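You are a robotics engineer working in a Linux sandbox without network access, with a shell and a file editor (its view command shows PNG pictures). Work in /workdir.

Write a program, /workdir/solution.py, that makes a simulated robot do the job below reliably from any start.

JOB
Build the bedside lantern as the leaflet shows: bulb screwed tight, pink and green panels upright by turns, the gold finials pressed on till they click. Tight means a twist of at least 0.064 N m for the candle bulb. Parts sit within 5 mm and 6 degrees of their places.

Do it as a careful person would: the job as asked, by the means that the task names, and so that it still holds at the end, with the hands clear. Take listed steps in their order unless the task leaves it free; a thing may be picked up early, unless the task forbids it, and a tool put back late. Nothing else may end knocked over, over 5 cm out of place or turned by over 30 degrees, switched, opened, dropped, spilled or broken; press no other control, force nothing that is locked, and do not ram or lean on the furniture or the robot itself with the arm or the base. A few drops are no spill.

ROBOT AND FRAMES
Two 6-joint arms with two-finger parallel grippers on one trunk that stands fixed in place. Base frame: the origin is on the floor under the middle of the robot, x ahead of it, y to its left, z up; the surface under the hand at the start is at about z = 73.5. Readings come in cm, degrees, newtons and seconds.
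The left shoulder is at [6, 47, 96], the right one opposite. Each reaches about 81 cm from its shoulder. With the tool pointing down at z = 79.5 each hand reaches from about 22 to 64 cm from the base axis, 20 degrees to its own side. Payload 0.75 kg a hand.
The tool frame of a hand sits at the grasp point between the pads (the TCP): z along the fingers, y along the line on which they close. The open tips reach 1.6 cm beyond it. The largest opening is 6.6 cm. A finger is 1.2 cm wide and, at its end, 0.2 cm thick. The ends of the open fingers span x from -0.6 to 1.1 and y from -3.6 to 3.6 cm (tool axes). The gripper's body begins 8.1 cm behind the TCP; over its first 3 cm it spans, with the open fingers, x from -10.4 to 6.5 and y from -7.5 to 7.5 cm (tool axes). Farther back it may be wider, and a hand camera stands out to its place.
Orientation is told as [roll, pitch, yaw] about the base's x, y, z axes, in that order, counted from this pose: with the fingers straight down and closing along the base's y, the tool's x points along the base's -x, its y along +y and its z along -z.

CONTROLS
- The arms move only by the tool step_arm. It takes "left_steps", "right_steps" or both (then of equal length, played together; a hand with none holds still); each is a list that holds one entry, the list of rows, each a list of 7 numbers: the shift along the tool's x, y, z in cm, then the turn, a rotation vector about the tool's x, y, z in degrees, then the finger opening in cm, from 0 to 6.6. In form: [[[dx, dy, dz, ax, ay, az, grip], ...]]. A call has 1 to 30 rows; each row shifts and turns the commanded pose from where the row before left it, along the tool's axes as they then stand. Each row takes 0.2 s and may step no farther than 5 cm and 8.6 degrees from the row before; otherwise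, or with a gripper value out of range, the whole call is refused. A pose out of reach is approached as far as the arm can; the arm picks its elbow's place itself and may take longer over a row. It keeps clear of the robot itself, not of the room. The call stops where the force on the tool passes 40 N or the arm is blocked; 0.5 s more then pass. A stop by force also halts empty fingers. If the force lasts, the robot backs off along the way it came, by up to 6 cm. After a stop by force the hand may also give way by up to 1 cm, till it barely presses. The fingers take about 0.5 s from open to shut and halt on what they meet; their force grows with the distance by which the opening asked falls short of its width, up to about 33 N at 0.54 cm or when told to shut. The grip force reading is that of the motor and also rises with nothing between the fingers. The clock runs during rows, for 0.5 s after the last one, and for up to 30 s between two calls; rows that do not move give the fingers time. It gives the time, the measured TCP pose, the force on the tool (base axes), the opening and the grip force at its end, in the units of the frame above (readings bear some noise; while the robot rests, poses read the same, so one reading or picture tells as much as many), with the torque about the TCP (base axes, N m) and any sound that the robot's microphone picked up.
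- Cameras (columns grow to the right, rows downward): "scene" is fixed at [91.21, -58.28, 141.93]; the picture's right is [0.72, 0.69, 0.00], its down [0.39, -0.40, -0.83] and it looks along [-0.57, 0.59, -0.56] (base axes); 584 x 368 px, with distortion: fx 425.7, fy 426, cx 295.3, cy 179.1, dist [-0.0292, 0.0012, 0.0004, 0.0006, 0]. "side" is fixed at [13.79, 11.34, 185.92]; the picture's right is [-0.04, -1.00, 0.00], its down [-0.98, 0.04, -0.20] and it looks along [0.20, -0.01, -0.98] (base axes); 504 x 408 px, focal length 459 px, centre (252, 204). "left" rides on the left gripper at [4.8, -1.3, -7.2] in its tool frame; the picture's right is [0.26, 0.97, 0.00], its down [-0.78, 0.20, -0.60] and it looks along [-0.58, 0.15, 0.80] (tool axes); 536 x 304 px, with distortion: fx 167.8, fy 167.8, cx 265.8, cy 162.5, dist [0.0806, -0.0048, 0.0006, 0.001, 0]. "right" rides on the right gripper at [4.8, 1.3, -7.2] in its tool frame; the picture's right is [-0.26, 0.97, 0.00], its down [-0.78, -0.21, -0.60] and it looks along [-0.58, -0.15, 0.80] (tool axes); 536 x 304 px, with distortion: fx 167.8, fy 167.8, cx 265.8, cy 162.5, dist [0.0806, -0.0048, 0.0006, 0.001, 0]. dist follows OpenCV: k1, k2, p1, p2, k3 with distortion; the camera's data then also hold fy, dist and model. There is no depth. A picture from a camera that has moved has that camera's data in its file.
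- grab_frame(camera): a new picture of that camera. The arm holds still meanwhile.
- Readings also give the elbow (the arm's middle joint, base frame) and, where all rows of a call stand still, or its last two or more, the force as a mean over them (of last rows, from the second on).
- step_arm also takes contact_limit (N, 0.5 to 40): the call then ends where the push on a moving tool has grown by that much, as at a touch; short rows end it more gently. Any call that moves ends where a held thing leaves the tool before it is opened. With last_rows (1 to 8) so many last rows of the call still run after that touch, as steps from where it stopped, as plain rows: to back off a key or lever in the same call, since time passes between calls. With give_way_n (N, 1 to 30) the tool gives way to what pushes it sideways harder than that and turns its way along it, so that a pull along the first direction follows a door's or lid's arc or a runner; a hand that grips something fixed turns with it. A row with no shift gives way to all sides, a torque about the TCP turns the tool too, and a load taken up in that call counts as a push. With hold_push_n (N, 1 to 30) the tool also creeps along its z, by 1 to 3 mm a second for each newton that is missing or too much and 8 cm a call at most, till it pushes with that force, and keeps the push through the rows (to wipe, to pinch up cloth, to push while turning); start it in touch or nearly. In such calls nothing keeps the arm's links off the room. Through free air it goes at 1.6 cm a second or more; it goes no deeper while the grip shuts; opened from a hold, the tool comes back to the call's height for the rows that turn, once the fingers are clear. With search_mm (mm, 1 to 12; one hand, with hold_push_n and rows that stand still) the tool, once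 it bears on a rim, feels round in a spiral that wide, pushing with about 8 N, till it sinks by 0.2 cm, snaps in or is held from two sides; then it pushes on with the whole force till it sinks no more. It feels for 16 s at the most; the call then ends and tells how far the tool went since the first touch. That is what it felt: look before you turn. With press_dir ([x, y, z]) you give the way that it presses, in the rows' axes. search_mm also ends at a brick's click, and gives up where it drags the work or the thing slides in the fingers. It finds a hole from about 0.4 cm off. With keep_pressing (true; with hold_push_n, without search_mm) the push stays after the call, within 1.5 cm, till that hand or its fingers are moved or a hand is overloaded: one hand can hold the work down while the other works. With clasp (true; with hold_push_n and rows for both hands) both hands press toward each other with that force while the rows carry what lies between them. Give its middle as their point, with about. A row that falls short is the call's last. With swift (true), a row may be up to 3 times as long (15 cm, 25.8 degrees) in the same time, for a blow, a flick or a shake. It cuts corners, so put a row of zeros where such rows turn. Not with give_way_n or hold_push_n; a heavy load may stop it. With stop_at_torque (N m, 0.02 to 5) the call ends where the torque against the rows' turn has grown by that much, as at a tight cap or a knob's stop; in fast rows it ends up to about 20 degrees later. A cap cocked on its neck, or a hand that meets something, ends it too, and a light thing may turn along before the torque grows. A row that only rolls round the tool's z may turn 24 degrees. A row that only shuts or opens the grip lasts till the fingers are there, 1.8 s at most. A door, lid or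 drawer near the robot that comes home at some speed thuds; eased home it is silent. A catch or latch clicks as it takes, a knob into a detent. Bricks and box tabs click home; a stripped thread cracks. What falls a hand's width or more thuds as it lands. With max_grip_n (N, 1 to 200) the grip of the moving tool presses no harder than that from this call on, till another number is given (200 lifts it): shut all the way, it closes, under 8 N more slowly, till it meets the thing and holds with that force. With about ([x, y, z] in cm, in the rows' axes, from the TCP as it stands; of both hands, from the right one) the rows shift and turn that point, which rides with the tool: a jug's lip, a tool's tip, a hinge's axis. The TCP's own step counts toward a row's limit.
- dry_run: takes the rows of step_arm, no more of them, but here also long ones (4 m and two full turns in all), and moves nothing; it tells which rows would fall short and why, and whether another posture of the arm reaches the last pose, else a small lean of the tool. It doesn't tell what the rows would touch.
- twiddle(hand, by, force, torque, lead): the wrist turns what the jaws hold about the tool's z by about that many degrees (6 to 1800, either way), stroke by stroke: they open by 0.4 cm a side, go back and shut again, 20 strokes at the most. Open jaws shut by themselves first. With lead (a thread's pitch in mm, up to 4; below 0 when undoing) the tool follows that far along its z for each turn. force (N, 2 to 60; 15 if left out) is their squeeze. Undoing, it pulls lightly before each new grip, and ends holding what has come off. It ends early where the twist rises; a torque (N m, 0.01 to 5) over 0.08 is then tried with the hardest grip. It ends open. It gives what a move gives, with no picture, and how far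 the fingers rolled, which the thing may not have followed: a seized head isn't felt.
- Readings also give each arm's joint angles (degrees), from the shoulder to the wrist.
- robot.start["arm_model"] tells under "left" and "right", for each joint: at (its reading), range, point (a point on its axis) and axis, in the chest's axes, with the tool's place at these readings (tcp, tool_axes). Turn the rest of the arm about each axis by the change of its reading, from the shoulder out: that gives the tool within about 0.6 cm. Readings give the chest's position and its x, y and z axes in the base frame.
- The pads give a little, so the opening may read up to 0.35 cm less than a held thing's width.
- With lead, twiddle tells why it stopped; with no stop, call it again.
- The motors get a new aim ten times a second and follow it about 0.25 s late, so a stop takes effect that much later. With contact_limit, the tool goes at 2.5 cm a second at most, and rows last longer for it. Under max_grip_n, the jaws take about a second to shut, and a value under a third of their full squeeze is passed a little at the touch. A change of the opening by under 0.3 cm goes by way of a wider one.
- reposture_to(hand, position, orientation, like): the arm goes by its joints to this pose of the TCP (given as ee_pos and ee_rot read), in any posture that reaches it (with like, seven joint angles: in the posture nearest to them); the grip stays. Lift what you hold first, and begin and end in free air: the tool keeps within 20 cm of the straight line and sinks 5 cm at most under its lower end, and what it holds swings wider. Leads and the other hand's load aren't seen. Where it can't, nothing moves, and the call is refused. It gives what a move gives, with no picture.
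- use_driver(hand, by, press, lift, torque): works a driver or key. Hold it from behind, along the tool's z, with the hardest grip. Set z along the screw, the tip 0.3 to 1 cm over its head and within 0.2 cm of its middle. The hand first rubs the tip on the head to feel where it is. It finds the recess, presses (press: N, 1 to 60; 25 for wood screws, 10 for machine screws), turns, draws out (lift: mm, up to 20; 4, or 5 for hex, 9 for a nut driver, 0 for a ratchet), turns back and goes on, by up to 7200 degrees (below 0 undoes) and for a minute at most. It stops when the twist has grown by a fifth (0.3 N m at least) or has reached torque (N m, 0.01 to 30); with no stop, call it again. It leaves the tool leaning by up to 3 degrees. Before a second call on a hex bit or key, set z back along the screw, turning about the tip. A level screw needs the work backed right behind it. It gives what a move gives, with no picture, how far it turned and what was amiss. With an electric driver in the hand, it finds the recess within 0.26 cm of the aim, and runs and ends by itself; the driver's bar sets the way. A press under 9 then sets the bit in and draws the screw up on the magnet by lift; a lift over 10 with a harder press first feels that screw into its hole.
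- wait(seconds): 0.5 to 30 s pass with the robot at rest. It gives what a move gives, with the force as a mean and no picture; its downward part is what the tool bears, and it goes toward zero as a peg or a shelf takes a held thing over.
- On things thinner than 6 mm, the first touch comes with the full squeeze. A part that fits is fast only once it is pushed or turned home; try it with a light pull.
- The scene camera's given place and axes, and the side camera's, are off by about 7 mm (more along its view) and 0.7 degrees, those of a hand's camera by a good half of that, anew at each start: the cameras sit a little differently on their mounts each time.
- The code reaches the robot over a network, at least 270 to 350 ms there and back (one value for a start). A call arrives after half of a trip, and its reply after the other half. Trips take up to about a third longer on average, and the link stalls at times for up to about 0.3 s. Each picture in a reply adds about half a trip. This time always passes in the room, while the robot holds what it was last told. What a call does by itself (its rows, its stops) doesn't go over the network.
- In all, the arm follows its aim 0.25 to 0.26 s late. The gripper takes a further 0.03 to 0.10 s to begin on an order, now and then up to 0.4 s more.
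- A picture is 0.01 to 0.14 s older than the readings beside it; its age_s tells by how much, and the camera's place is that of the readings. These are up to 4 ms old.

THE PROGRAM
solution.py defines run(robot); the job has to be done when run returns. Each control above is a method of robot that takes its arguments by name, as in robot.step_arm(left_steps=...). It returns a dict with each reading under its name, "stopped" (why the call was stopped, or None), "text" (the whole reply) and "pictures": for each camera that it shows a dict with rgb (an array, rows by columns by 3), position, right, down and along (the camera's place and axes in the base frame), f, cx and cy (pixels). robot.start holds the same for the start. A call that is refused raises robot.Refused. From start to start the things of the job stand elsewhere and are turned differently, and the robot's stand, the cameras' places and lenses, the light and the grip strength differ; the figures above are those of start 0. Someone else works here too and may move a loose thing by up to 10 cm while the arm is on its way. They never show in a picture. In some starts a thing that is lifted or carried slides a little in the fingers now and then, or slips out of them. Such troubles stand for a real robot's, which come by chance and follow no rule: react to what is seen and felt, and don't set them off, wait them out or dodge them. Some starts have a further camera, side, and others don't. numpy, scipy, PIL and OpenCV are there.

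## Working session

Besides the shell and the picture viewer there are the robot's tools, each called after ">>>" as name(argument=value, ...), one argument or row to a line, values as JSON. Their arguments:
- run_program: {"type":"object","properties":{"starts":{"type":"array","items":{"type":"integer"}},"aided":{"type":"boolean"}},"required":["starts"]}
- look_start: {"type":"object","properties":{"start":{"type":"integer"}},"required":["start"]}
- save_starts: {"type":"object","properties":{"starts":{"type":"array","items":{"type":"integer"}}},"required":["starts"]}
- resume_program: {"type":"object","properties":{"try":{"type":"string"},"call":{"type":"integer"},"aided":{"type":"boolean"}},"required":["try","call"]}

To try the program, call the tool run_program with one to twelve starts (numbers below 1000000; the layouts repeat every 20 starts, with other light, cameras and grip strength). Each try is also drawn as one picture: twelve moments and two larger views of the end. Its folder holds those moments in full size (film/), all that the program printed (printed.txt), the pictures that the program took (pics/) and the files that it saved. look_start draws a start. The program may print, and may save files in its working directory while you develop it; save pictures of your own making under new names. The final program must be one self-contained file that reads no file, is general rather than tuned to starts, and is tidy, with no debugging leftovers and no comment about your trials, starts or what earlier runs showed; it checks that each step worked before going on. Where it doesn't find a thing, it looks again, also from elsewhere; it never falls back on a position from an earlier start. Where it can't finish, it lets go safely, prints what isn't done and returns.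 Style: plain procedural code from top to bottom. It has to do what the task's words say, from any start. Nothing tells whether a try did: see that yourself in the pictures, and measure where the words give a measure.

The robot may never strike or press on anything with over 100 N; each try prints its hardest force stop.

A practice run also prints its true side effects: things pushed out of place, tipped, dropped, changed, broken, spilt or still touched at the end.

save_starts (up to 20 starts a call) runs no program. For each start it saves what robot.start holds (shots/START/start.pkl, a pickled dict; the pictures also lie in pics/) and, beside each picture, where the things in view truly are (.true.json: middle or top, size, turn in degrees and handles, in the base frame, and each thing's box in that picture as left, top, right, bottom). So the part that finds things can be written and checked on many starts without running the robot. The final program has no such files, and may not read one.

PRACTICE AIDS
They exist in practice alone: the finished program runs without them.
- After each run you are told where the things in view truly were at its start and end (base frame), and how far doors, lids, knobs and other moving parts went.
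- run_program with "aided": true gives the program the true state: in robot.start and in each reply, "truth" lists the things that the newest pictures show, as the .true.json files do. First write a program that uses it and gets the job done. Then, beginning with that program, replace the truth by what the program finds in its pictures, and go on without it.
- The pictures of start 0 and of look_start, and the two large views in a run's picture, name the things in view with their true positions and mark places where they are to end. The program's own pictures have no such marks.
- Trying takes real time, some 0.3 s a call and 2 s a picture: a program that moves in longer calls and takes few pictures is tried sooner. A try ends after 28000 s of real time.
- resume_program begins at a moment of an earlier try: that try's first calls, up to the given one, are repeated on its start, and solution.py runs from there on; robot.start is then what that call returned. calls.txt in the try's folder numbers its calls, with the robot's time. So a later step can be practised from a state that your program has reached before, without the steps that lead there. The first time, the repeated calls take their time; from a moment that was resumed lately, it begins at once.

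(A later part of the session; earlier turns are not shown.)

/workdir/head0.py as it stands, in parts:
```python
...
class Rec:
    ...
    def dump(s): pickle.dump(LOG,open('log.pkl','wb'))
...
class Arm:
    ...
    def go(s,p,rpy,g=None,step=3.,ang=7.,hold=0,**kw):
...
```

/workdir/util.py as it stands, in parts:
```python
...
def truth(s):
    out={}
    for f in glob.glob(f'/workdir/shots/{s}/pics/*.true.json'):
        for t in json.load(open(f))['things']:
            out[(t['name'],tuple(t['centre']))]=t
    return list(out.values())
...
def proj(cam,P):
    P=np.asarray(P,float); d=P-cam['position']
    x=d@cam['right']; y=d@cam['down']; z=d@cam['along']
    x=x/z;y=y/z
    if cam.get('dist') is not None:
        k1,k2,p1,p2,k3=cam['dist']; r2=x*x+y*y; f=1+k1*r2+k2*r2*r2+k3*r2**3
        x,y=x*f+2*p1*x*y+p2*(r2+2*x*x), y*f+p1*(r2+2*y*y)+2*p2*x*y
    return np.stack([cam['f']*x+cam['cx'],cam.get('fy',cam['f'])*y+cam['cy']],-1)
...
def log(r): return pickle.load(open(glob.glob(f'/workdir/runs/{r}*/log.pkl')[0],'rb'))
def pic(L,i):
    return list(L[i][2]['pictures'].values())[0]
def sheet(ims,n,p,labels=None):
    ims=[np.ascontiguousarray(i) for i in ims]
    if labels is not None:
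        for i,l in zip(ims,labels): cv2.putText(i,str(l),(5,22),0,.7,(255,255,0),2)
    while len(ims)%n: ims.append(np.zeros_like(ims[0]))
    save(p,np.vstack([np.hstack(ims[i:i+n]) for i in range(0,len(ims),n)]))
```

View /workdir/v/a.png

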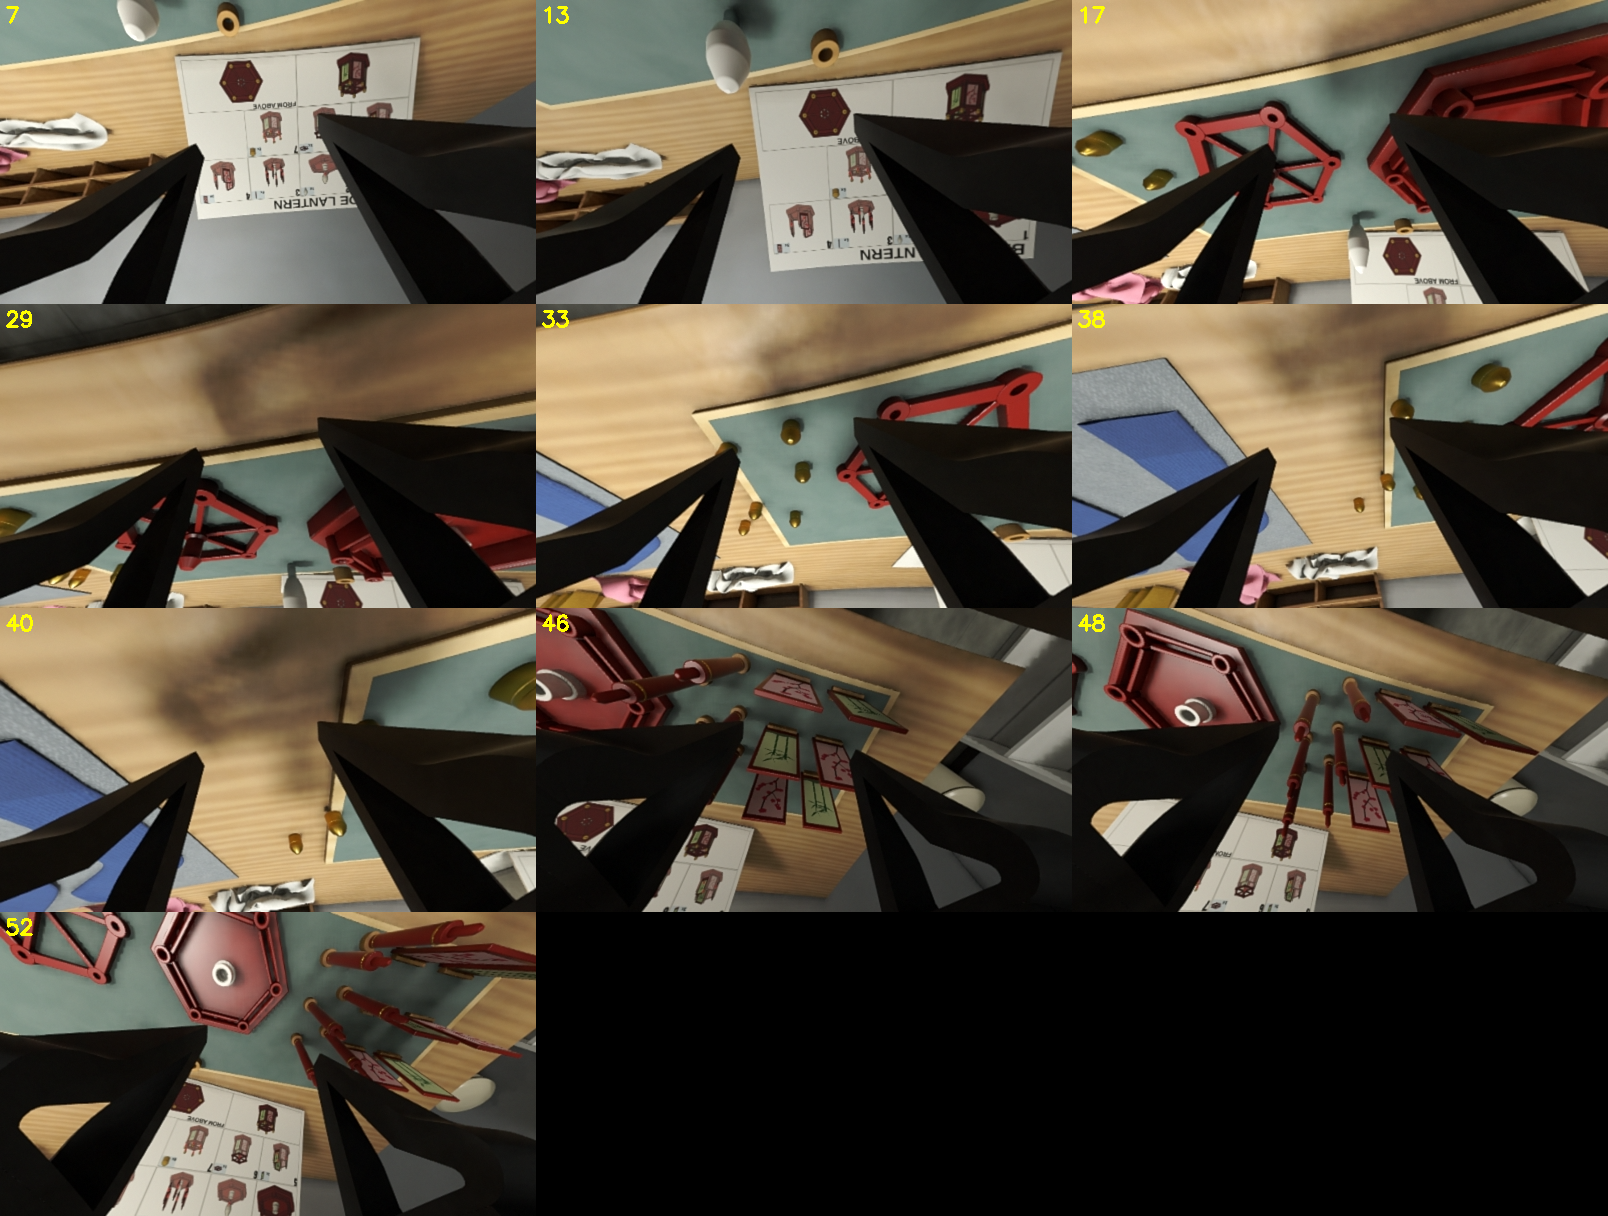

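```bash
cd /workdir
cat > kin.py <<'E'
import numpy as np
from scipy.spatial.transform import Rotation as Rot
R0=np.diag([-1.,1.,-1.])
def rot(rpy): return Rot.from_euler('xyz',rpy,degrees=True).as_matrix()@R0
def rx(a): c,s=np.cos(a),np.sin(a); return np.array([[1,0,0],[0,c,-s],[0,s,c]])
def ry(a): c,s=np.cos(a),np.sin(a); return np.array([[c,0,s],[0,1,0],[-s,0,c]])
def rz(a): c,s=np.cos(a),np.sin(a); return np.array([[c,-s,0],[s,c,0],[0,0,1]])
UP,FORE,HAND,BEND=np.hypot(30,6),30.,20.,np.arctan2(6,30)
SG={'left':-1,'right':1}
def shoulder(s): return np.array([6,-47.*SG[s],96])
def fk(s,q):
    g=SG[s]; A=rz(g*q[0]); e=shoulder(s)+A@ry(q[1]+BEND)@[0,0,UP]
    B=A@ry(q[1]+q[2]); w=e+B[:,2]*FORE
    R=B@rz(g*q[3])@ry(q[4])@rz(g*q[5])
    return w+R[:,2]*HAND,R
def ik(s,p,R):
    g=SG[s]; w=p-R[:,2]*HAND-shoulder(s); d=np.linalg.norm(w)
    a=np.arccos(np.clip((UP*UP+d*d-FORE*FORE)/(2*UP*d),-1,1)); b=np.arccos(np.clip((d*d-UP*UP-FORE*FORE)/(2*UP*FORE),-1,1))
    q1=np.arctan2(w[1],w[0]); q2=np.arccos(w[2]/d)-a-BEND; q3=b+BEND
    M=(rz(q1)@ry(q2+q3)).T@R
    return np.array([g*q1,q2,q3,g*np.arctan2(M[1,2],M[0,2]),np.arccos(np.clip(M[2,2],-1,1)),g*np.arctan2(M[2,1],-M[2,0])])
def joints(o,s): return np.radians(np.delete(o[s+'_joint angles'],2))
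E
python3 -c "
from util import *; from kin import *
L=log('002')
np.set_printoptions(precision=2,suppress=True,linewidth=150)
for n,k,o in L[::3]:
    if 'left_ee_pos' not in o: continue
    for s in ('left','right'):
        q=joints(o,s); p,R=fk(s,q); R2=rot(o[s+'_ee_rot'])
        print(s,np.degrees(q),p-o[s+'_ee_pos'],np.degrees(Rot.from_matrix(R.T@R2).as_rotvec()),np.degrees(ik(s,np.array(o[s+'_ee_pos']),R2)-q))
"
```

```text
left [30.5  6.6 95.9  0.1 78.5 30.3] [ 0.01 -0.02 -0.05] [ 0.02 -0.11 -0.08] [ 0.   -0.13  0.08 -0.04 -0.05  0.09]
right [ 61.4  22.5  56.8   0.1 101.7  61.1] [-0.03  0.07 -0.06] [-0.03 -0.07  0.02] [-0.05 -0.15  0.12 -0.05 -0.03 -0.04]
left [30.4  6.6 95.9  0.4 78.5 30.2] [ 0.04 -0.01 -0.03] [-0.03 -0.16 -0.02] [ 0.07 -0.16  0.16 -0.11 -0.12  0.11]
right [ 61.4  22.5  56.8   0.1 101.6  61.1] [-0.01  0.09 -0.06] [ 0.06 -0.02  0.02] [-0.04 -0.12  0.08 -0.05  0.08 -0.04]
left [30.4  6.6 95.9  0.1 78.5 30.3] [ 0.04  0.01 -0.04] [ 0.02 -0.11  0.02] [ 0.06 -0.14  0.11 -0.04 -0.08  0.04]
right [ 56.3  51.7  24.4 -27.8  84.5  53.9] [ 0.05  0.01 -0.06] [ 0.04 -0.08  0.03] [ 0.06 -0.23  0.35 -0.11 -0.09  0.15]
left [30.5  6.6 95.8  0.1 78.5 30.3] [ 0.03 -0.06 -0.02] [-0.03 -0.03 -0.08] [-0.03 -0.12  0.12 -0.04 -0.01  0.06]
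right [ 51.1  36.   71.7 -32.6  54.2  66.2] [ 0.09  0.01 -0.06] [0.01 0.03 0.04] [ 0.07 -0.15  0.14  0.01  0.07  0.09]
left [30.5  6.6 95.8  0.  78.5 30.3] [ 0.05 -0.02 -0.03] [ 0.06  0.02 -0.1 ] [-0.01 -0.11  0.1   0.06  0.01  0.07]
right [ 58.4  19.2 111.5 -11.6  45.5   6.1] [ 0.03  0.04 -0.03] [ 0.01 -0.    0.07] [ 0.02 -0.11  0.11 -0.01  0.    0.09]
left [30.5  6.6 95.8  0.  78.5 30.3] [ 0.05 -0.02 -0.04] [0.05 0.02 0.  ] [-0.01 -0.12  0.08  0.06  0.03 -0.03]
right [ 61.9  24.5 100.9 -10.9  50.3 128. ] [-0.01  0.12 -0.01] [ 0.07 -0.16  0.09] [-0.04 -0.08  0.12 -0.12  0.1   0.14]
left [30.5  6.6 95.8  0.  78.5 30.3] [ 0.06 -0.03 -0.01] [-0.05  0.02  0.  ] [ 0.03 -0.1   0.11 -0.03  0.03  0.03]
right [ 68.6  14.9 112.  -11.3  51.3  75.5] [ 0.02  0.02 -0.05] [-0.05 -0.06  0.03] [ 0.03 -0.12  0.08 -0.05 -0.01  0.08]
left [30.5  6.6 95.9  0.  78.5 30.3] [ 0.03 -0.   -0.05] [ 0.   -0.06  0.  ] [ 0.03 -0.11  0.05 -0.03  0.    0.04]
right [ 34.  -14.9 153.5  -8.8  34.2  40.8] [ 0.05  0.01 -0.  ] [-0.04 -0.02 -0.03] [ 0.03 -0.14  0.11  0.03 -0.02 -0.03]
left [30.5  6.6 95.9  0.  78.5 30.3] [ 0.03 -0.   -0.04] [ 0.   -0.06  0.  ] [ 0.03 -0.11  0.06 -0.03 -0.01  0.04]
right [ -8.7   3.1 153.4   9.3  14.5 -17.7] [ 0.01 -0.   -0.02] [ 0.01 -0.07  0.1 ] [ 0.01 -0.08  0.06  0.04 -0.06  0.07]
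left [ 38.4  -5.7 116.4   0.1  69.8  38.2] [ 0.03 -0.02 -0.06] [ 0.04 -0.05 -0.06] [ 0.01 -0.14  0.04 -0.    0.04  0.08]
right [-10.2 -32.  144.3   3.1  59.3 -11.8] [ 0.06 -0.    0.03] [ 0.02 -0.03  0.03] [-0.   -0.14  0.14 -0.02 -0.03  0.03]
left [52.7 37.6 44.9 -0.4 97.5 52.4] [ 0.03 -0.05 -0.08] [ 0.04  0.01 -0.05] [-0.02 -0.18  0.17  0.04 -0.02  0.03]
right [-10.3 -32.1 144.1   3.   59.4 -11.8] [ 0.03 -0.02  0.02] [ 0.   -0.05  0.09] [ 0.05 -0.08  0.1  -0.   -0.06  0.14]
```

```bash
cd /workdir; sed -i 's/np.hypot(30,6),30.,20.,np.arctan2(6,30)/np.hypot(30,5.955),30.,20.,np.arctan2(5.955,30)/' kin.py
cat > ex2.py <<'E'
def ori(az,tilt,spin=0):
    return rz(np.radians(az))@ry(np.radians(-tilt))@R0@rz(np.radians(spin))
def ok(s,p,R):
    d=np.linalg.norm(np.array(p)-R[:,2]*20-shoulder(s)); q=np.degrees(ik(s,np.array(p,float),R))
    return d<60.2 and abs(q[5])<172 and q[4]<124, round(d,1), q.round(0)
def plan():
    P=[]
    b=np.array([28.8,3.0])
    # leaflet
    for p,R in (([50,22,97],ori(-20,20)),([54,14,92],ori(-20,25)),([52,6,90],ori(-30,30)),([56,12,99],ori(-25,45))): P.append(('left',p,R,0.0))
    P.append(('left',[35,10,99],ori(0,0),0.0))
    for az in (0,-60,-120,-180+10,-90,-30):
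        a=np.radians(az); P.append(('left',[b[0]+3*np.cos(a),b[1]+3*np.sin(a),97],ori(az,-8),0.))
    for p,az,t in (([29,3,88],0,0),([33,0,86],0,0),([24,0,82],0,0),([36,-2,83],0,0),([30,-3,85],0,-15),([33,2,85],0,0),([40,1,83],0,0)):
        P.append(('left',p,ori(az,t),6.6))
    P.append(('left',[38,3,97],ori(0,0),6.6))
    # posts and panels
    for p,az,t in (([34,18,95],0,0),([38,18,95],0,0),([30,20,95],0,0),([36.5,26,93],0,0),([33,30,93],0,0),([29,39,93],0,0),([33,30,96],-90,0),([36,22,95],-90,0),([36,30,105],0,0)):
        P.append(('left',p,ori(az,t),6.6))
    for p,az,t in (([28,-19,100],0,0),([28,-19,90],0,0),([28,-19,84],0,0),([30,-17,84],60,0),([28,-16,84],100,0),([24,-19,80.5],0,0),([36,-30,82],0,0),([36,-34,78.8],0,0),([38,-30,90],0,0),([42,-9,84],50,0),([38,-4,88],50,0),([30,5,88],70,30),([34,8,85],75,45),([34,8,83.5],75,60),([34,0,95],60,20)):
        P.append(('right',p,ori(az,t),6.6))
    return P
def run(robot):
    c=Rec(robot); A={s:Arm(c,s) for s in ('left','right')}; L,R=A['left'],A['right']
    try:
        R.go([30,-30,100],[0,0,0])
        for s,p,Q,g in plan():
            if not ok(s,p,Q)[0]: print('skip',p); continue
            A[s].go(p,Q,g); A[s].pic()
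        R.go([30,-25,95],[0,0,0])
        rng=np.random.default_rng(0)
        for i in range(30):
            R.go(np.array([30,-15,95])+rng.normal(0,[.3,1.][i%2],3),Rot.from_rotvec(rng.normal(0,.012,3)).as_matrix()@R0)
    finally: c.dump()
E
cat kin.py head0.py ex2.py > solution.py; python3 -c "
from solution import *
for s,p,Q,g in plan():
    r=ok(s,p,Q)
    if not r[0]: print(s,p,r)
from util import *
print([(t['name'],t['centre']) for t in truth(13)])"
```

```text
[('lantern base', [28.8, 3.0, 77.1]), ('lantern post', [37.0, 17.9, 82.4]), ('plum blossom panel', [36.7, 30.1, 81.2]), ('lantern post', [34.1, 23.0, 82.4]), ('bamboo panel', [28.7, 30.2, 81.2]), ('lantern post', [30.2, 18.0, 82.4]), ('plum blossom panel', [20.7, 30.4, 81.2]), ('lantern post', [27.3, 23.1, 82.4]), ('bamboo panel', [36.8, 38.6, 81.2]), ('lantern post', [23.4, 18.1, 82.4]), ('plum blossom panel', [28.8, 38.7, 81.2]), ('lantern post', [20.5, 23.2, 82.4]), ('bamboo panel', [20.8, 38.8, 81.2]), ('lantern crown', [27.5, -19.4, 76.4]), ('gold finial', [20.4, -32.4, 75.6]), ('gold finial', [27.6, -35.3, 75.6])]
```

>>> run_program(
  starts=[13],
)

```text
start 13: the program ran to its end; ended at 141 s after 118 calls; force stops 0; side effects: none; picture: runs/003_start13/film.png
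truly, at the start (base frame, cm): lantern base middle [28.8, 3.0, 77.1], turned -91.0 degrees; lantern post middle [37.0, 17.9, 82.4], turned -91.0 degrees; plum blossom panel middle [36.7, 30.1, 81.2], turned -91.0 degrees; lantern post middle [34.1, 23.0, 82.4], turned -91.0 degrees; bamboo panel middle [28.7, 30.2, 81.2], turned -91.0 degrees; lantern post middle [30.2, 18.0, 82.4], turned -91.0 degrees; plum blossom panel middle [20.7, 30.4, 81.2], turned -91.0 degrees; lantern post middle [27.3, 23.1, 82.4], turned -91.0 degrees; bamboo panel middle [36.8, 38.6, 81.2], turned -91.0 degrees; lantern post middle [23.4, 18.1, 82.4], turned -91.0 degrees; plum blossom panel middle [28.8, 38.7, 81.2], turned -91.0 degrees; lantern post middle [20.5, 23.2, 82.4], turned -91.0 degrees; bamboo panel middle [20.8, 38.8, 81.2], turned -91.0 degrees; lantern crown middle [27.5, -19.4, 76.4], turned -91.0 degrees; gold finial middle [20.4, -32.4, 75.6], turned -91.0 degrees; gold finial middle [27.6, -35.3, 75.6], turned 51.0 degrees
truly, at the end (base frame, cm): lantern base middle [28.8, 3.0, 77.1], turned -91.0 degrees; lantern post middle [37.0, 17.9, 82.4], turned -91.0 degrees; plum blossom panel middle [36.7, 30.1, 81.2], turned -91.0 degrees; lantern post middle [34.1, 23.0, 82.4], turned -91.0 degrees; bamboo panel middle [28.7, 30.2, 81.2], turned -91.0 degrees; lantern post middle [30.2, 18.0, 82.4], turned -91.0 degrees; plum blossom panel middle [20.7, 30.4, 81.2], turned -91.0 degrees; lantern post middle [27.3, 23.1, 82.4], turned -91.0 degrees; bamboo panel middle [36.8, 38.6, 81.2], turned -91.0 degrees; lantern post middle [23.4, 18.1, 82.4], turned -91.0 degrees; plum blossom panel middle [28.8, 38.7, 81.2], turned -91.0 degrees; lantern post middle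 [20.5, 23.2, 82.4], turned -91.0 degrees; bamboo panel middle [20.8, 38.8, 81.2], turned -91.0 degrees; lantern crown middle [27.5, -19.4, 76.4], turned -91.0 degrees; gold finial middle [20.4, -32.4, 75.6], turned -91.0 degrees; gold finial middle [27.6, -35.3, 75.6], turned 51.0 degrees
 95.15] [-0.9, 0.0, 0.6] F [4.6, 6.9, 0.2] op 6.59 t 123.3 None [] dt 1.1
right cmd [ 30.05 -13.    95.19] [-0.4 -0.3 -0.7] -> [29.83, -13.48, 95.23] [-0.2, -0.5, -0.6] F [-3.9, -5.7, -1.3] op 6.59 t 124.3 None [] dt 1.6
right cmd [ 29.62 -14.81  95.17] [ 0.9 -0.5  1.2] -> [29.65, -14.84, 94.91] [0.6, -0.3, 0.9] F [4.7, 6.5, 1.0] op 6.59 t 125.4 None [] dt 1.2
right cmd [ 29.71 -13.43  94.57] [-0.5  0.2  0.7] -> [29.5, -13.94, 94.58] [0.1, 0.0, 0.9] F [-4.7, -7.4, -2.1] op 6.59 t 126.4 None [] dt 1.0
right cmd [ 30.05 -15.18  94.6 ] [-1.   0.4  0.7] -> [30.09, -15.19, 94.34] [-0.7, 0.6, 0.5] F [4.4, 5.3, -0.9] op 6.59 t 127.5 None [] dt 1.1
right cmd [ 29.84 -16.07  95.87] [-0.9 -0.5  0.4] -> [29.83, -15.9, 95.57] [-0.4, -0.3, 0.7] F [5.6, 7.2, 0.3] op 6.59 t 128.5 None [] dt 1.2
right cmd [ 29.32 -14.88  94.83] [ 0.1 -0.1  0.1] -> [29.36, -15.12, 95.4] [0.6, -0.7, 0.3] F [0.7, 1.1, 2.3] op 6.59 t 129.5 None [] dt 1.1
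right cmd [ 30.69 -15.76  96.42] [0.5 0.6 0.8] -> [30.41, -16.03, 96.02] [0.5, 0.6, 0.6] F [-3.1, -2.7, -2.8] op 6.59 t 130.5 None [] dt 1.1
right cmd [ 30.24 -14.75  95.02] [-1.  -0.1 -0.5] -> [29.81, -15.16, 95.32] [-0.4, 0.1, -0.2] F [-3.9, -5.4, -1.0] op 6.59 t 131.5 None [] dt 1.7
right cmd [ 28.58 -14.74  94.43] [-0.7 -0.7  0.2] -> [28.63, -14.81, 94.22] [-0.8, -0.4, 0.3] F [5.3, 6.8, 1.7] op 6.59 t 132.5 None [] dt 1.0
right cmd [ 30.11 -14.6   95.  ] [0.7 1.  0.8] -> [30.03, -14.99, 95.1] [1.0, 0.3, 0.7] F [-4.3, -5.1, -2.2] op 6.59 t 133.6 None [] dt 1.1
right cmd [ 27.63 -13.77  95.34] [0.3 0.3 0.3] -> [27.89, -13.79, 95.11] [0.5, 0.4, 0.4] F [4.0, 7.6, -1.1] op 6.59 t 134.6 None [] dt 1.0
right cmd [ 30.1  -15.11  94.43] [-0.1 -0.6  0.7] -> [30.41, -15.16, 95.0] [0.8, -0.7, 0.4] F [-0.5, 0.5, 2.5] op 6.59 t 135.6 None [] dt 0.9
right cmd [ 29.71 -14.92  94.15] [-0.4 -0.  -1. ] -> [30.05, -14.88, 94.75] [0.6, -0.6, -1.1] F [0.6, -0.7, 1.7] op 6.59 t 136.6 None [] dt 1.0
right cmd [ 30.09 -15.03  94.64] [-1.6  0.3 -0.2] -> [29.94, -15.21, 94.85] [-1.0, 0.1, -0.5] F [-4.4, -6.0, -2.6] op 6.59 t 137.7 None [] dt 0.8
right cmd [ 29.47 -15.24  96.82] [-0.   0.1 -1. ] -> [29.54, -15.38, 95.99] [-0.4, 0.5, -0.6] F [0.8, 0.9, -4.5] op 6.59 t 138.7 None [] dt 1.4
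right cmd [ 30.49 -14.72  95.32] [0.  0.6 0.3] -> [30.43, -15.15, 95.47] [0.3, 0.5, 0.1] F [-4.4, -5.6, -0.4] op 6.59 t 139.7 None [] dt 0.8
right cmd [ 30.61 -15.15  93.53] [ 0.7 -1.3 -0.2] -> [30.9, -15.05, 94.13] [1.4, -1.7, -0.3] F [1.7, 1.9, 2.4] op 6.59 t 140.7 None [] dt 0.7
```

```bash
cd /workdir; python3 -c "
from util import *
L=log('003')
ids=[i for i,l in enumerate(L) if l[0]=='grab_frame']; print(ids)
sheet([pic(L,i)['rgb'].copy() for i in ids[:19]],4,'v/a.png',ids[:19])
sheet([pic(L,i)['rgb'].copy() for i in ids[19:]],4,'v/b.png',ids[19:])
"
```

```text
[3, 5, 7, 9, 11, 13, 15, 17, 19, 21, 23, 25, 27, 29, 31, 33, 35, 37, 39, 41, 43, 45, 47, 49, 51, 53, 55, 57, 59, 61, 63, 65, 67, 69, 71, 73, 75, 77, 79, 81, 83, 85, 87]
```

View /workdir/v/a.png

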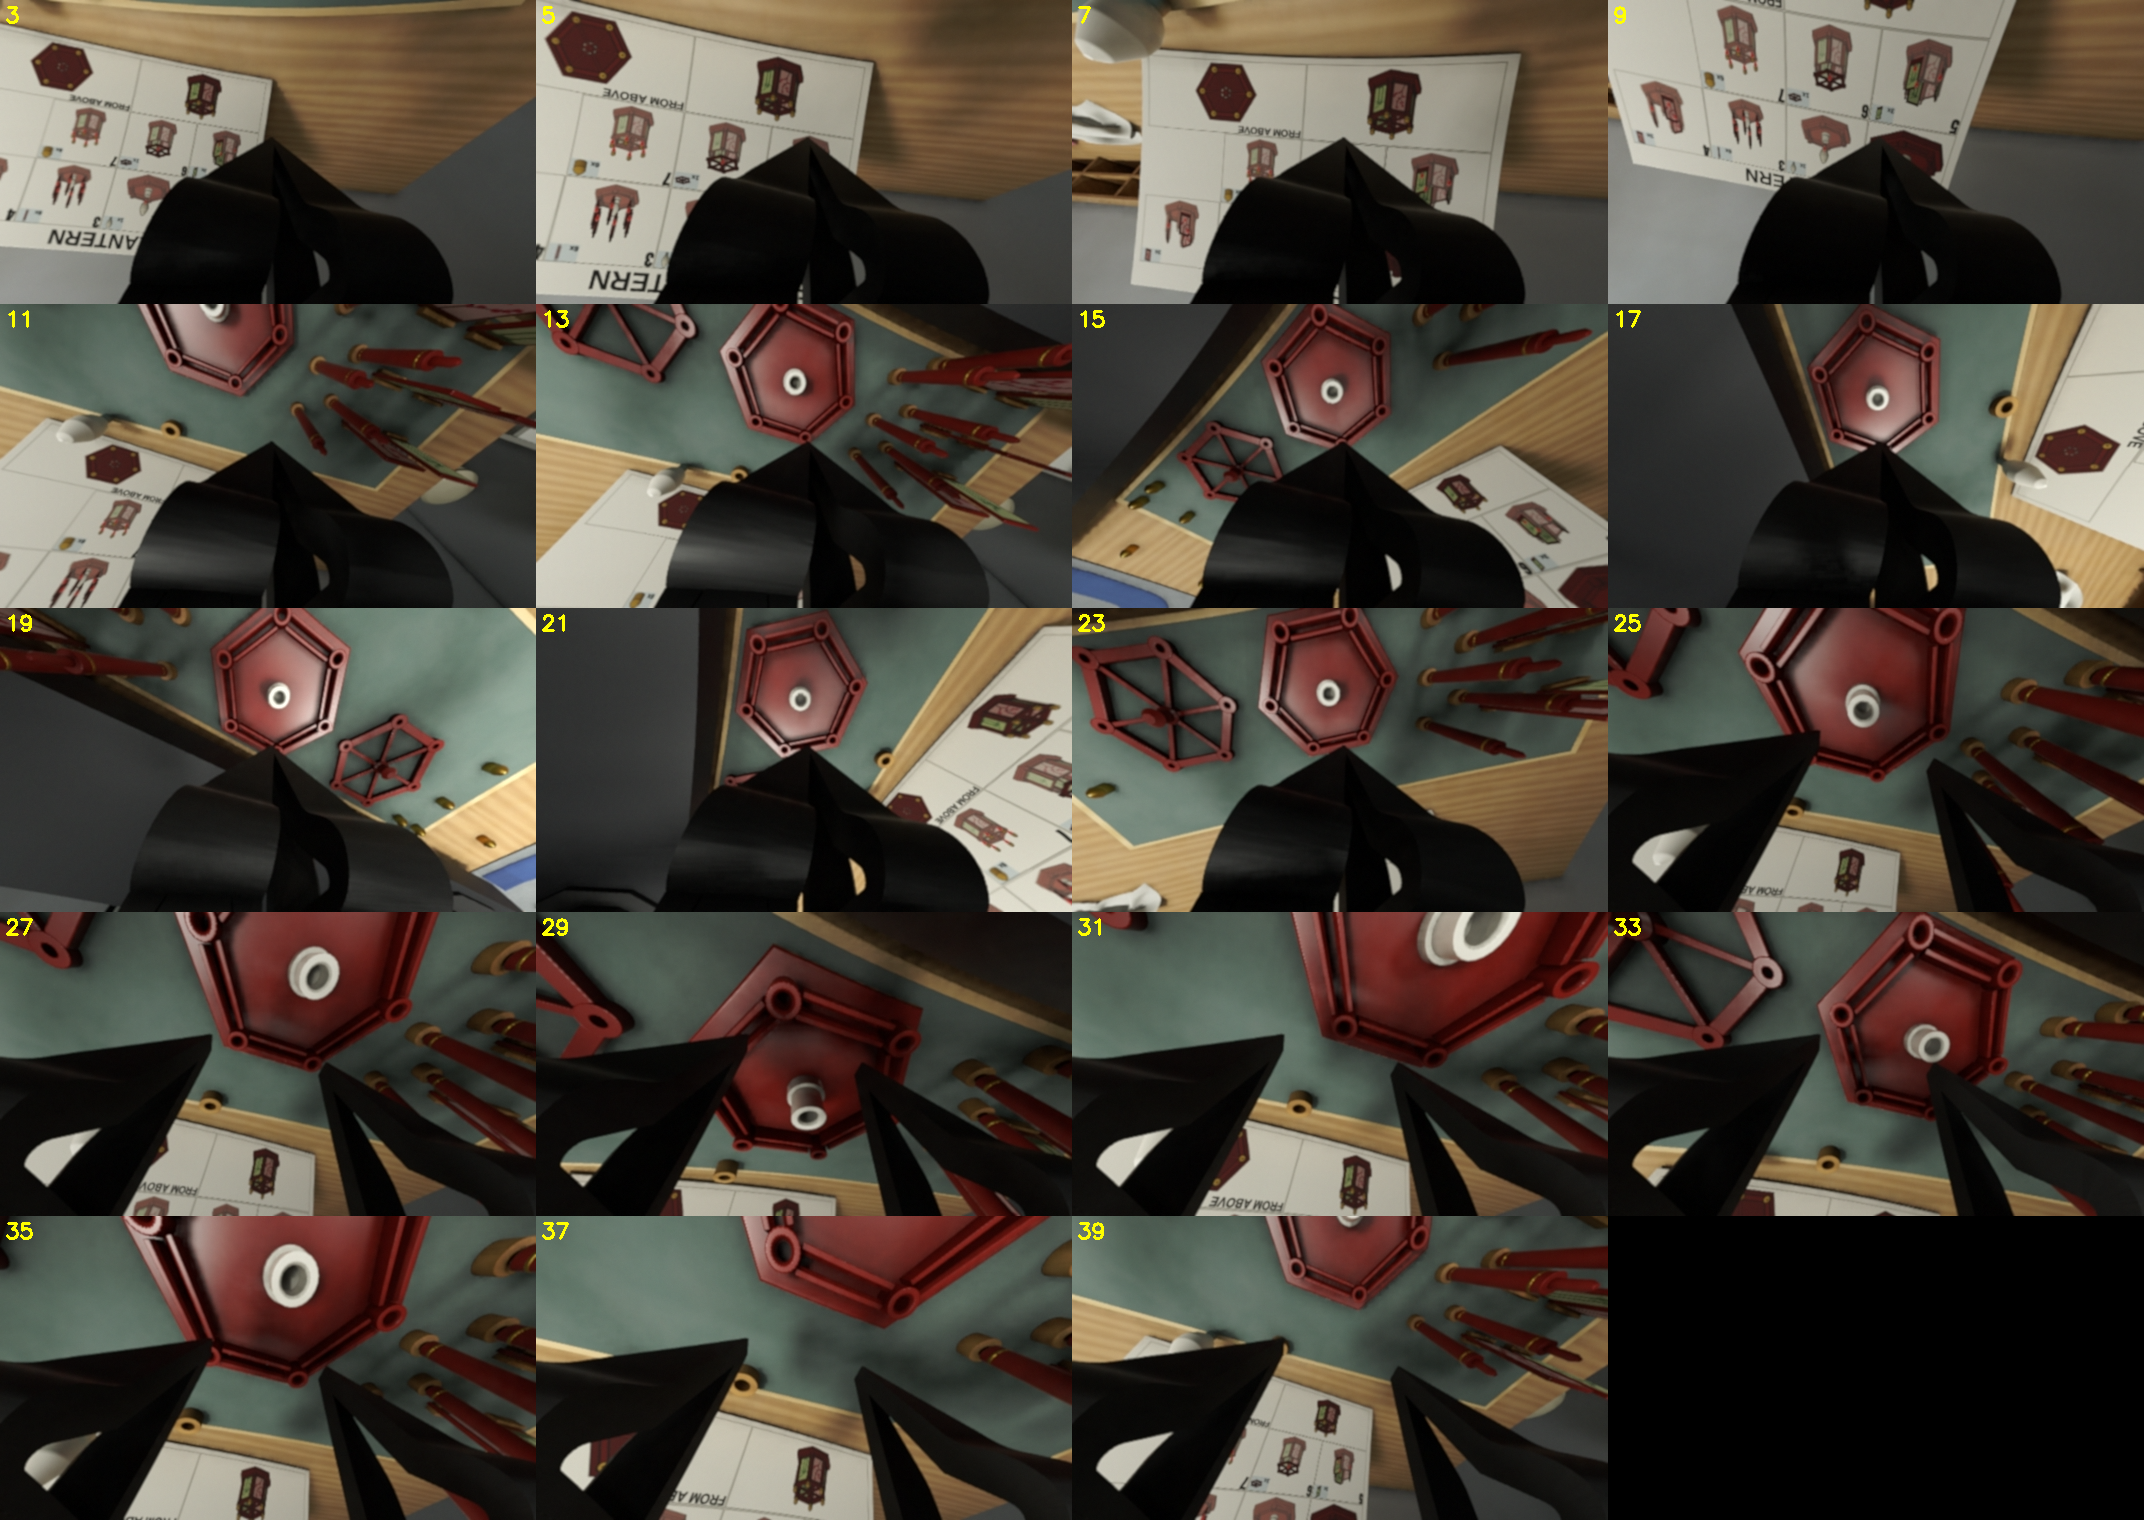

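View /workdir/v/b.png

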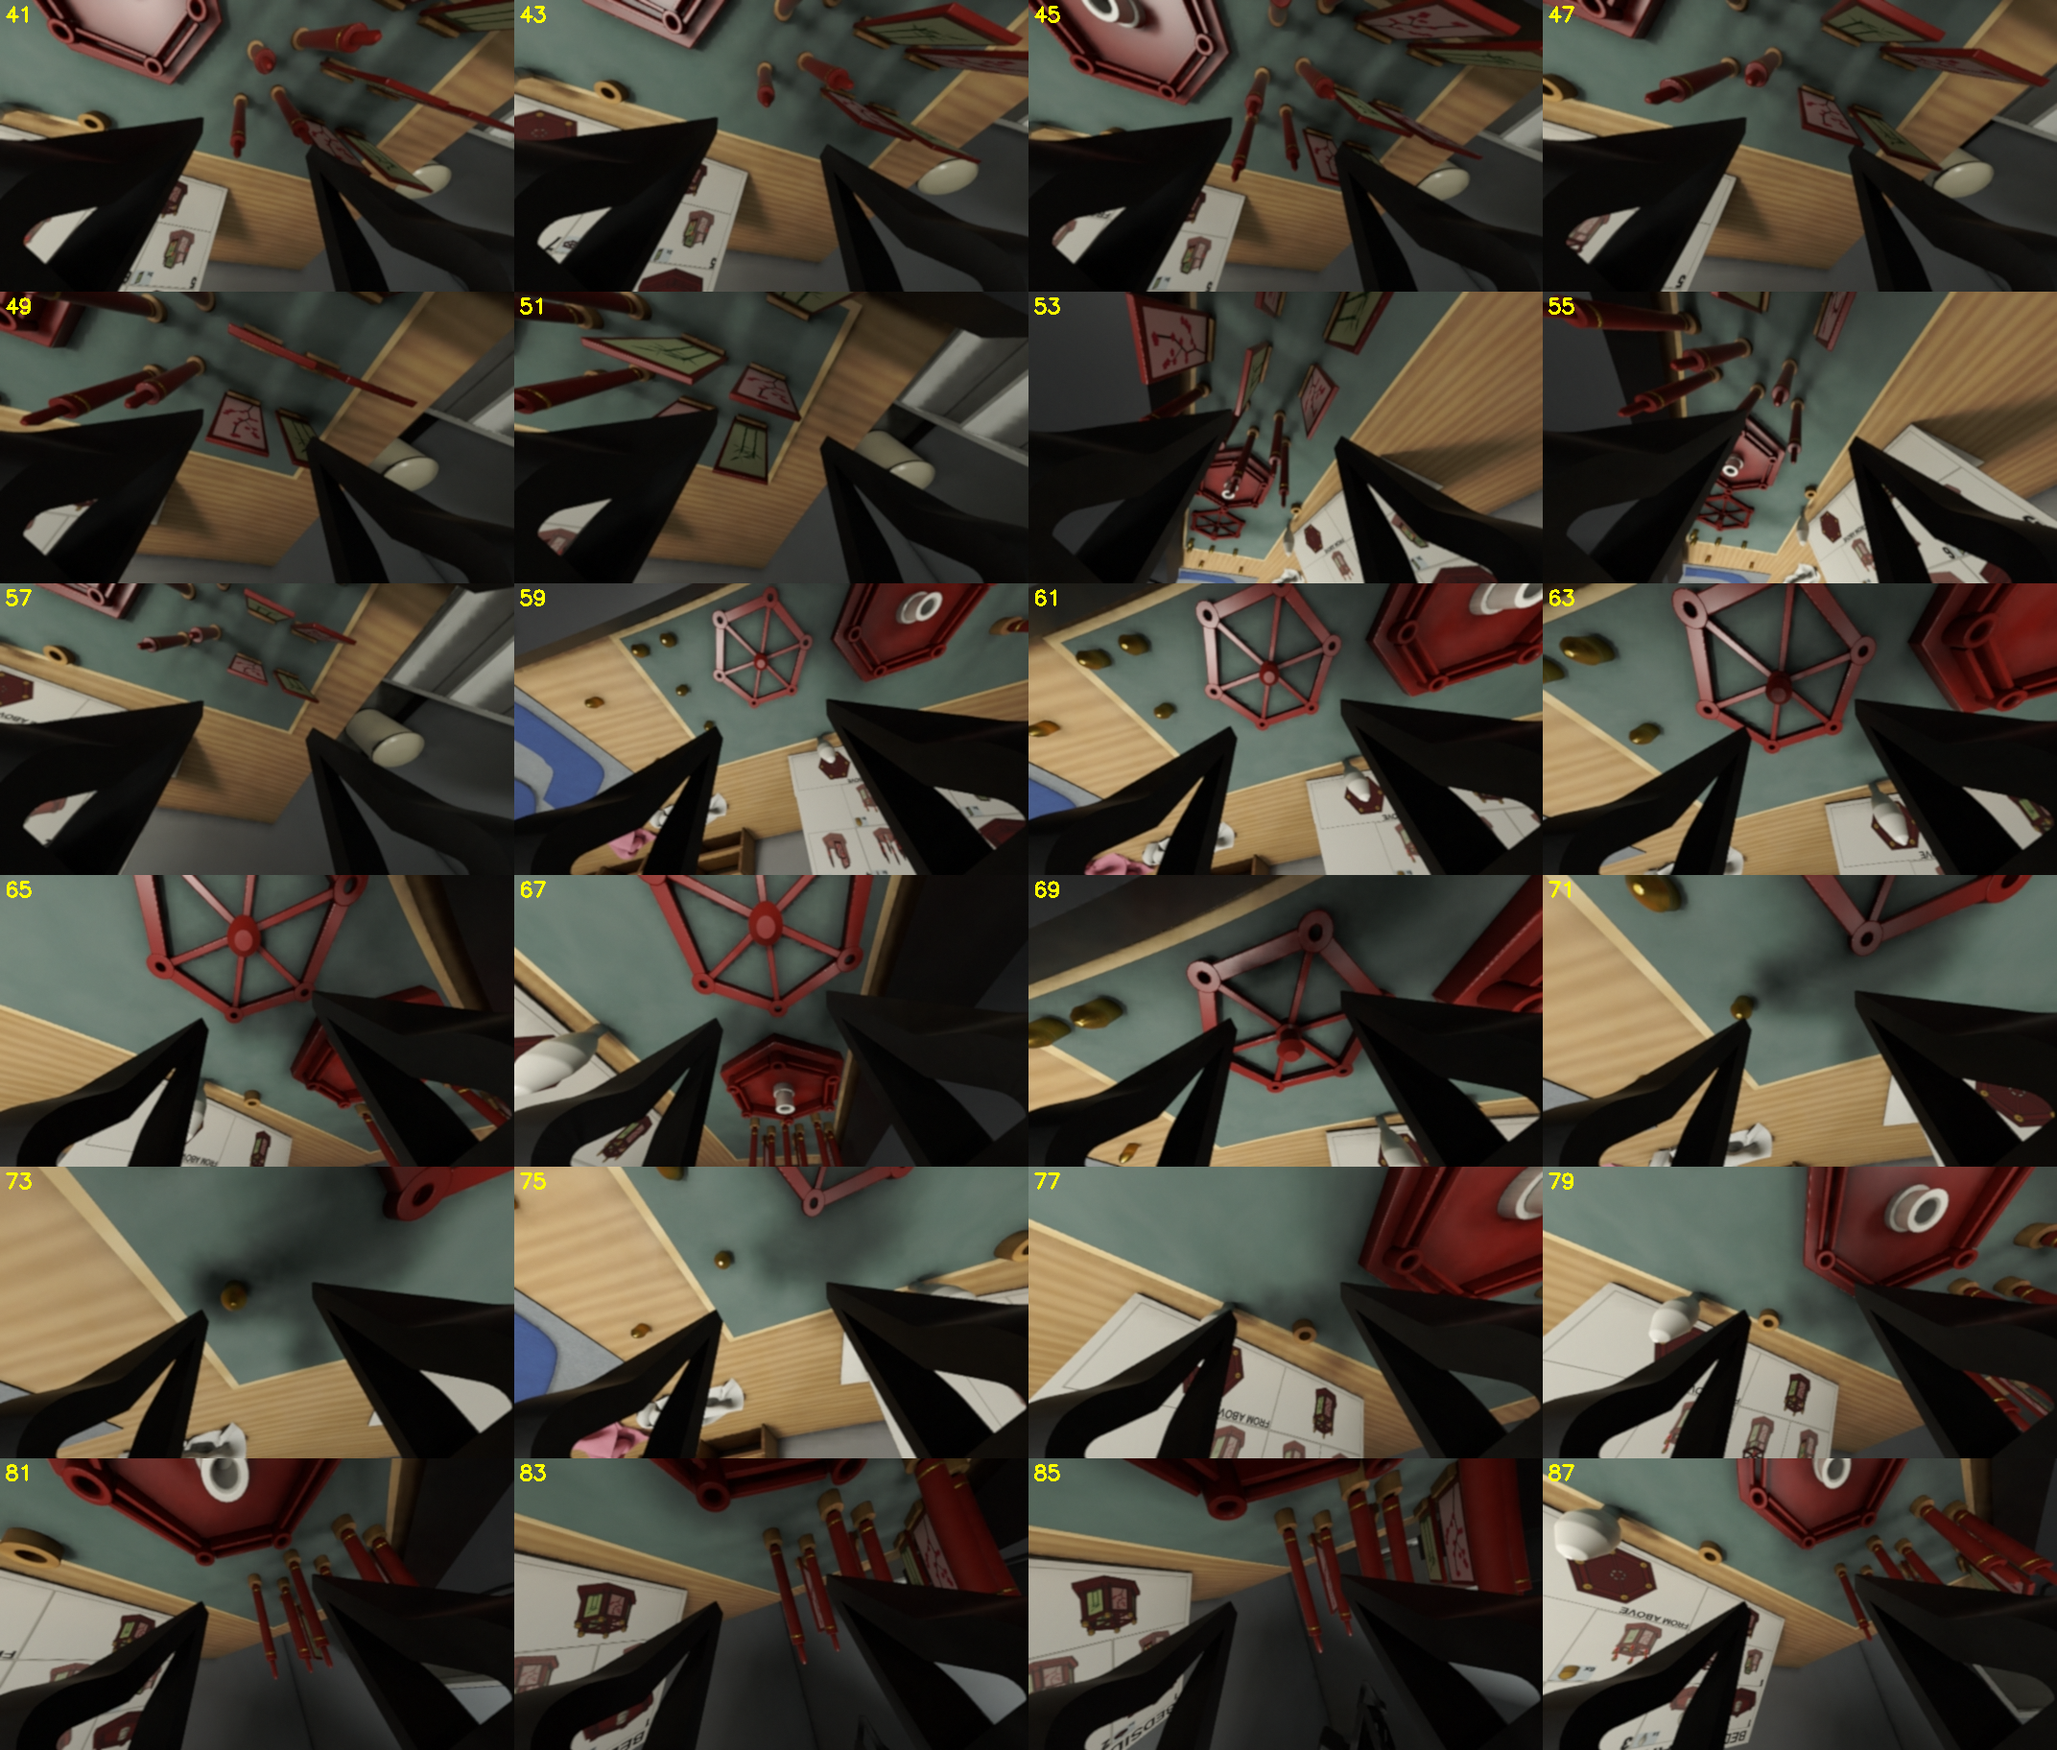

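```bash
cd /workdir; cat >> util.py <<'E'
def virt(cam,uv,f=600,size=(500,500),upv=(0,0,1)):
    d=(uv[0]-cam['cx'])/cam['f'],(uv[1]-cam['cy'])/cam['f']
    a=cam['along']+d[0]*cam['right']+d[1]*cam['down']; a=a/np.linalg.norm(a)
    r=np.cross(a,upv); r/=np.linalg.norm(r); dn=np.cross(a,r)
    U,V=np.meshgrid(np.arange(size[0])-size[0]/2,np.arange(size[1])-size[1]/2)
    P=cam['position']+a+U[...,None]/f*r+V[...,None]/f*dn
    m=proj(cam,P).astype(np.float32)
    return cv2.remap(cam['rgb'],m[...,0],m[...,1],cv2.INTER_CUBIC),dict(position=cam['position'],right=r,down=dn,along=a,f=f,cx=size[0]/2,cy=size[1]/2)
def gam(im,g=.65): return (255*(im/255.)**g).astype(np.uint8)
E
python3 -c "
from util import *
L=log('003')
v=[(29,(255,100),600),(37,(300,70),700),(83,(220,35),900),(69,(270,160),1500),(67,(40,195),900),(49,(110,105),900),(83,(290,125),600),(73,(380,25),1200),(35,(290,60),1200),(69,(60,145),1500),(7,(325,100),1100),(63,(350,235),900)]
sheet([gam(virt(pic(L,i),uv,f,(480,480))[0]) for i,uv,f in v],4,'v/a.png',[a[0] for a in v])
"
```

```text
(no output)
```

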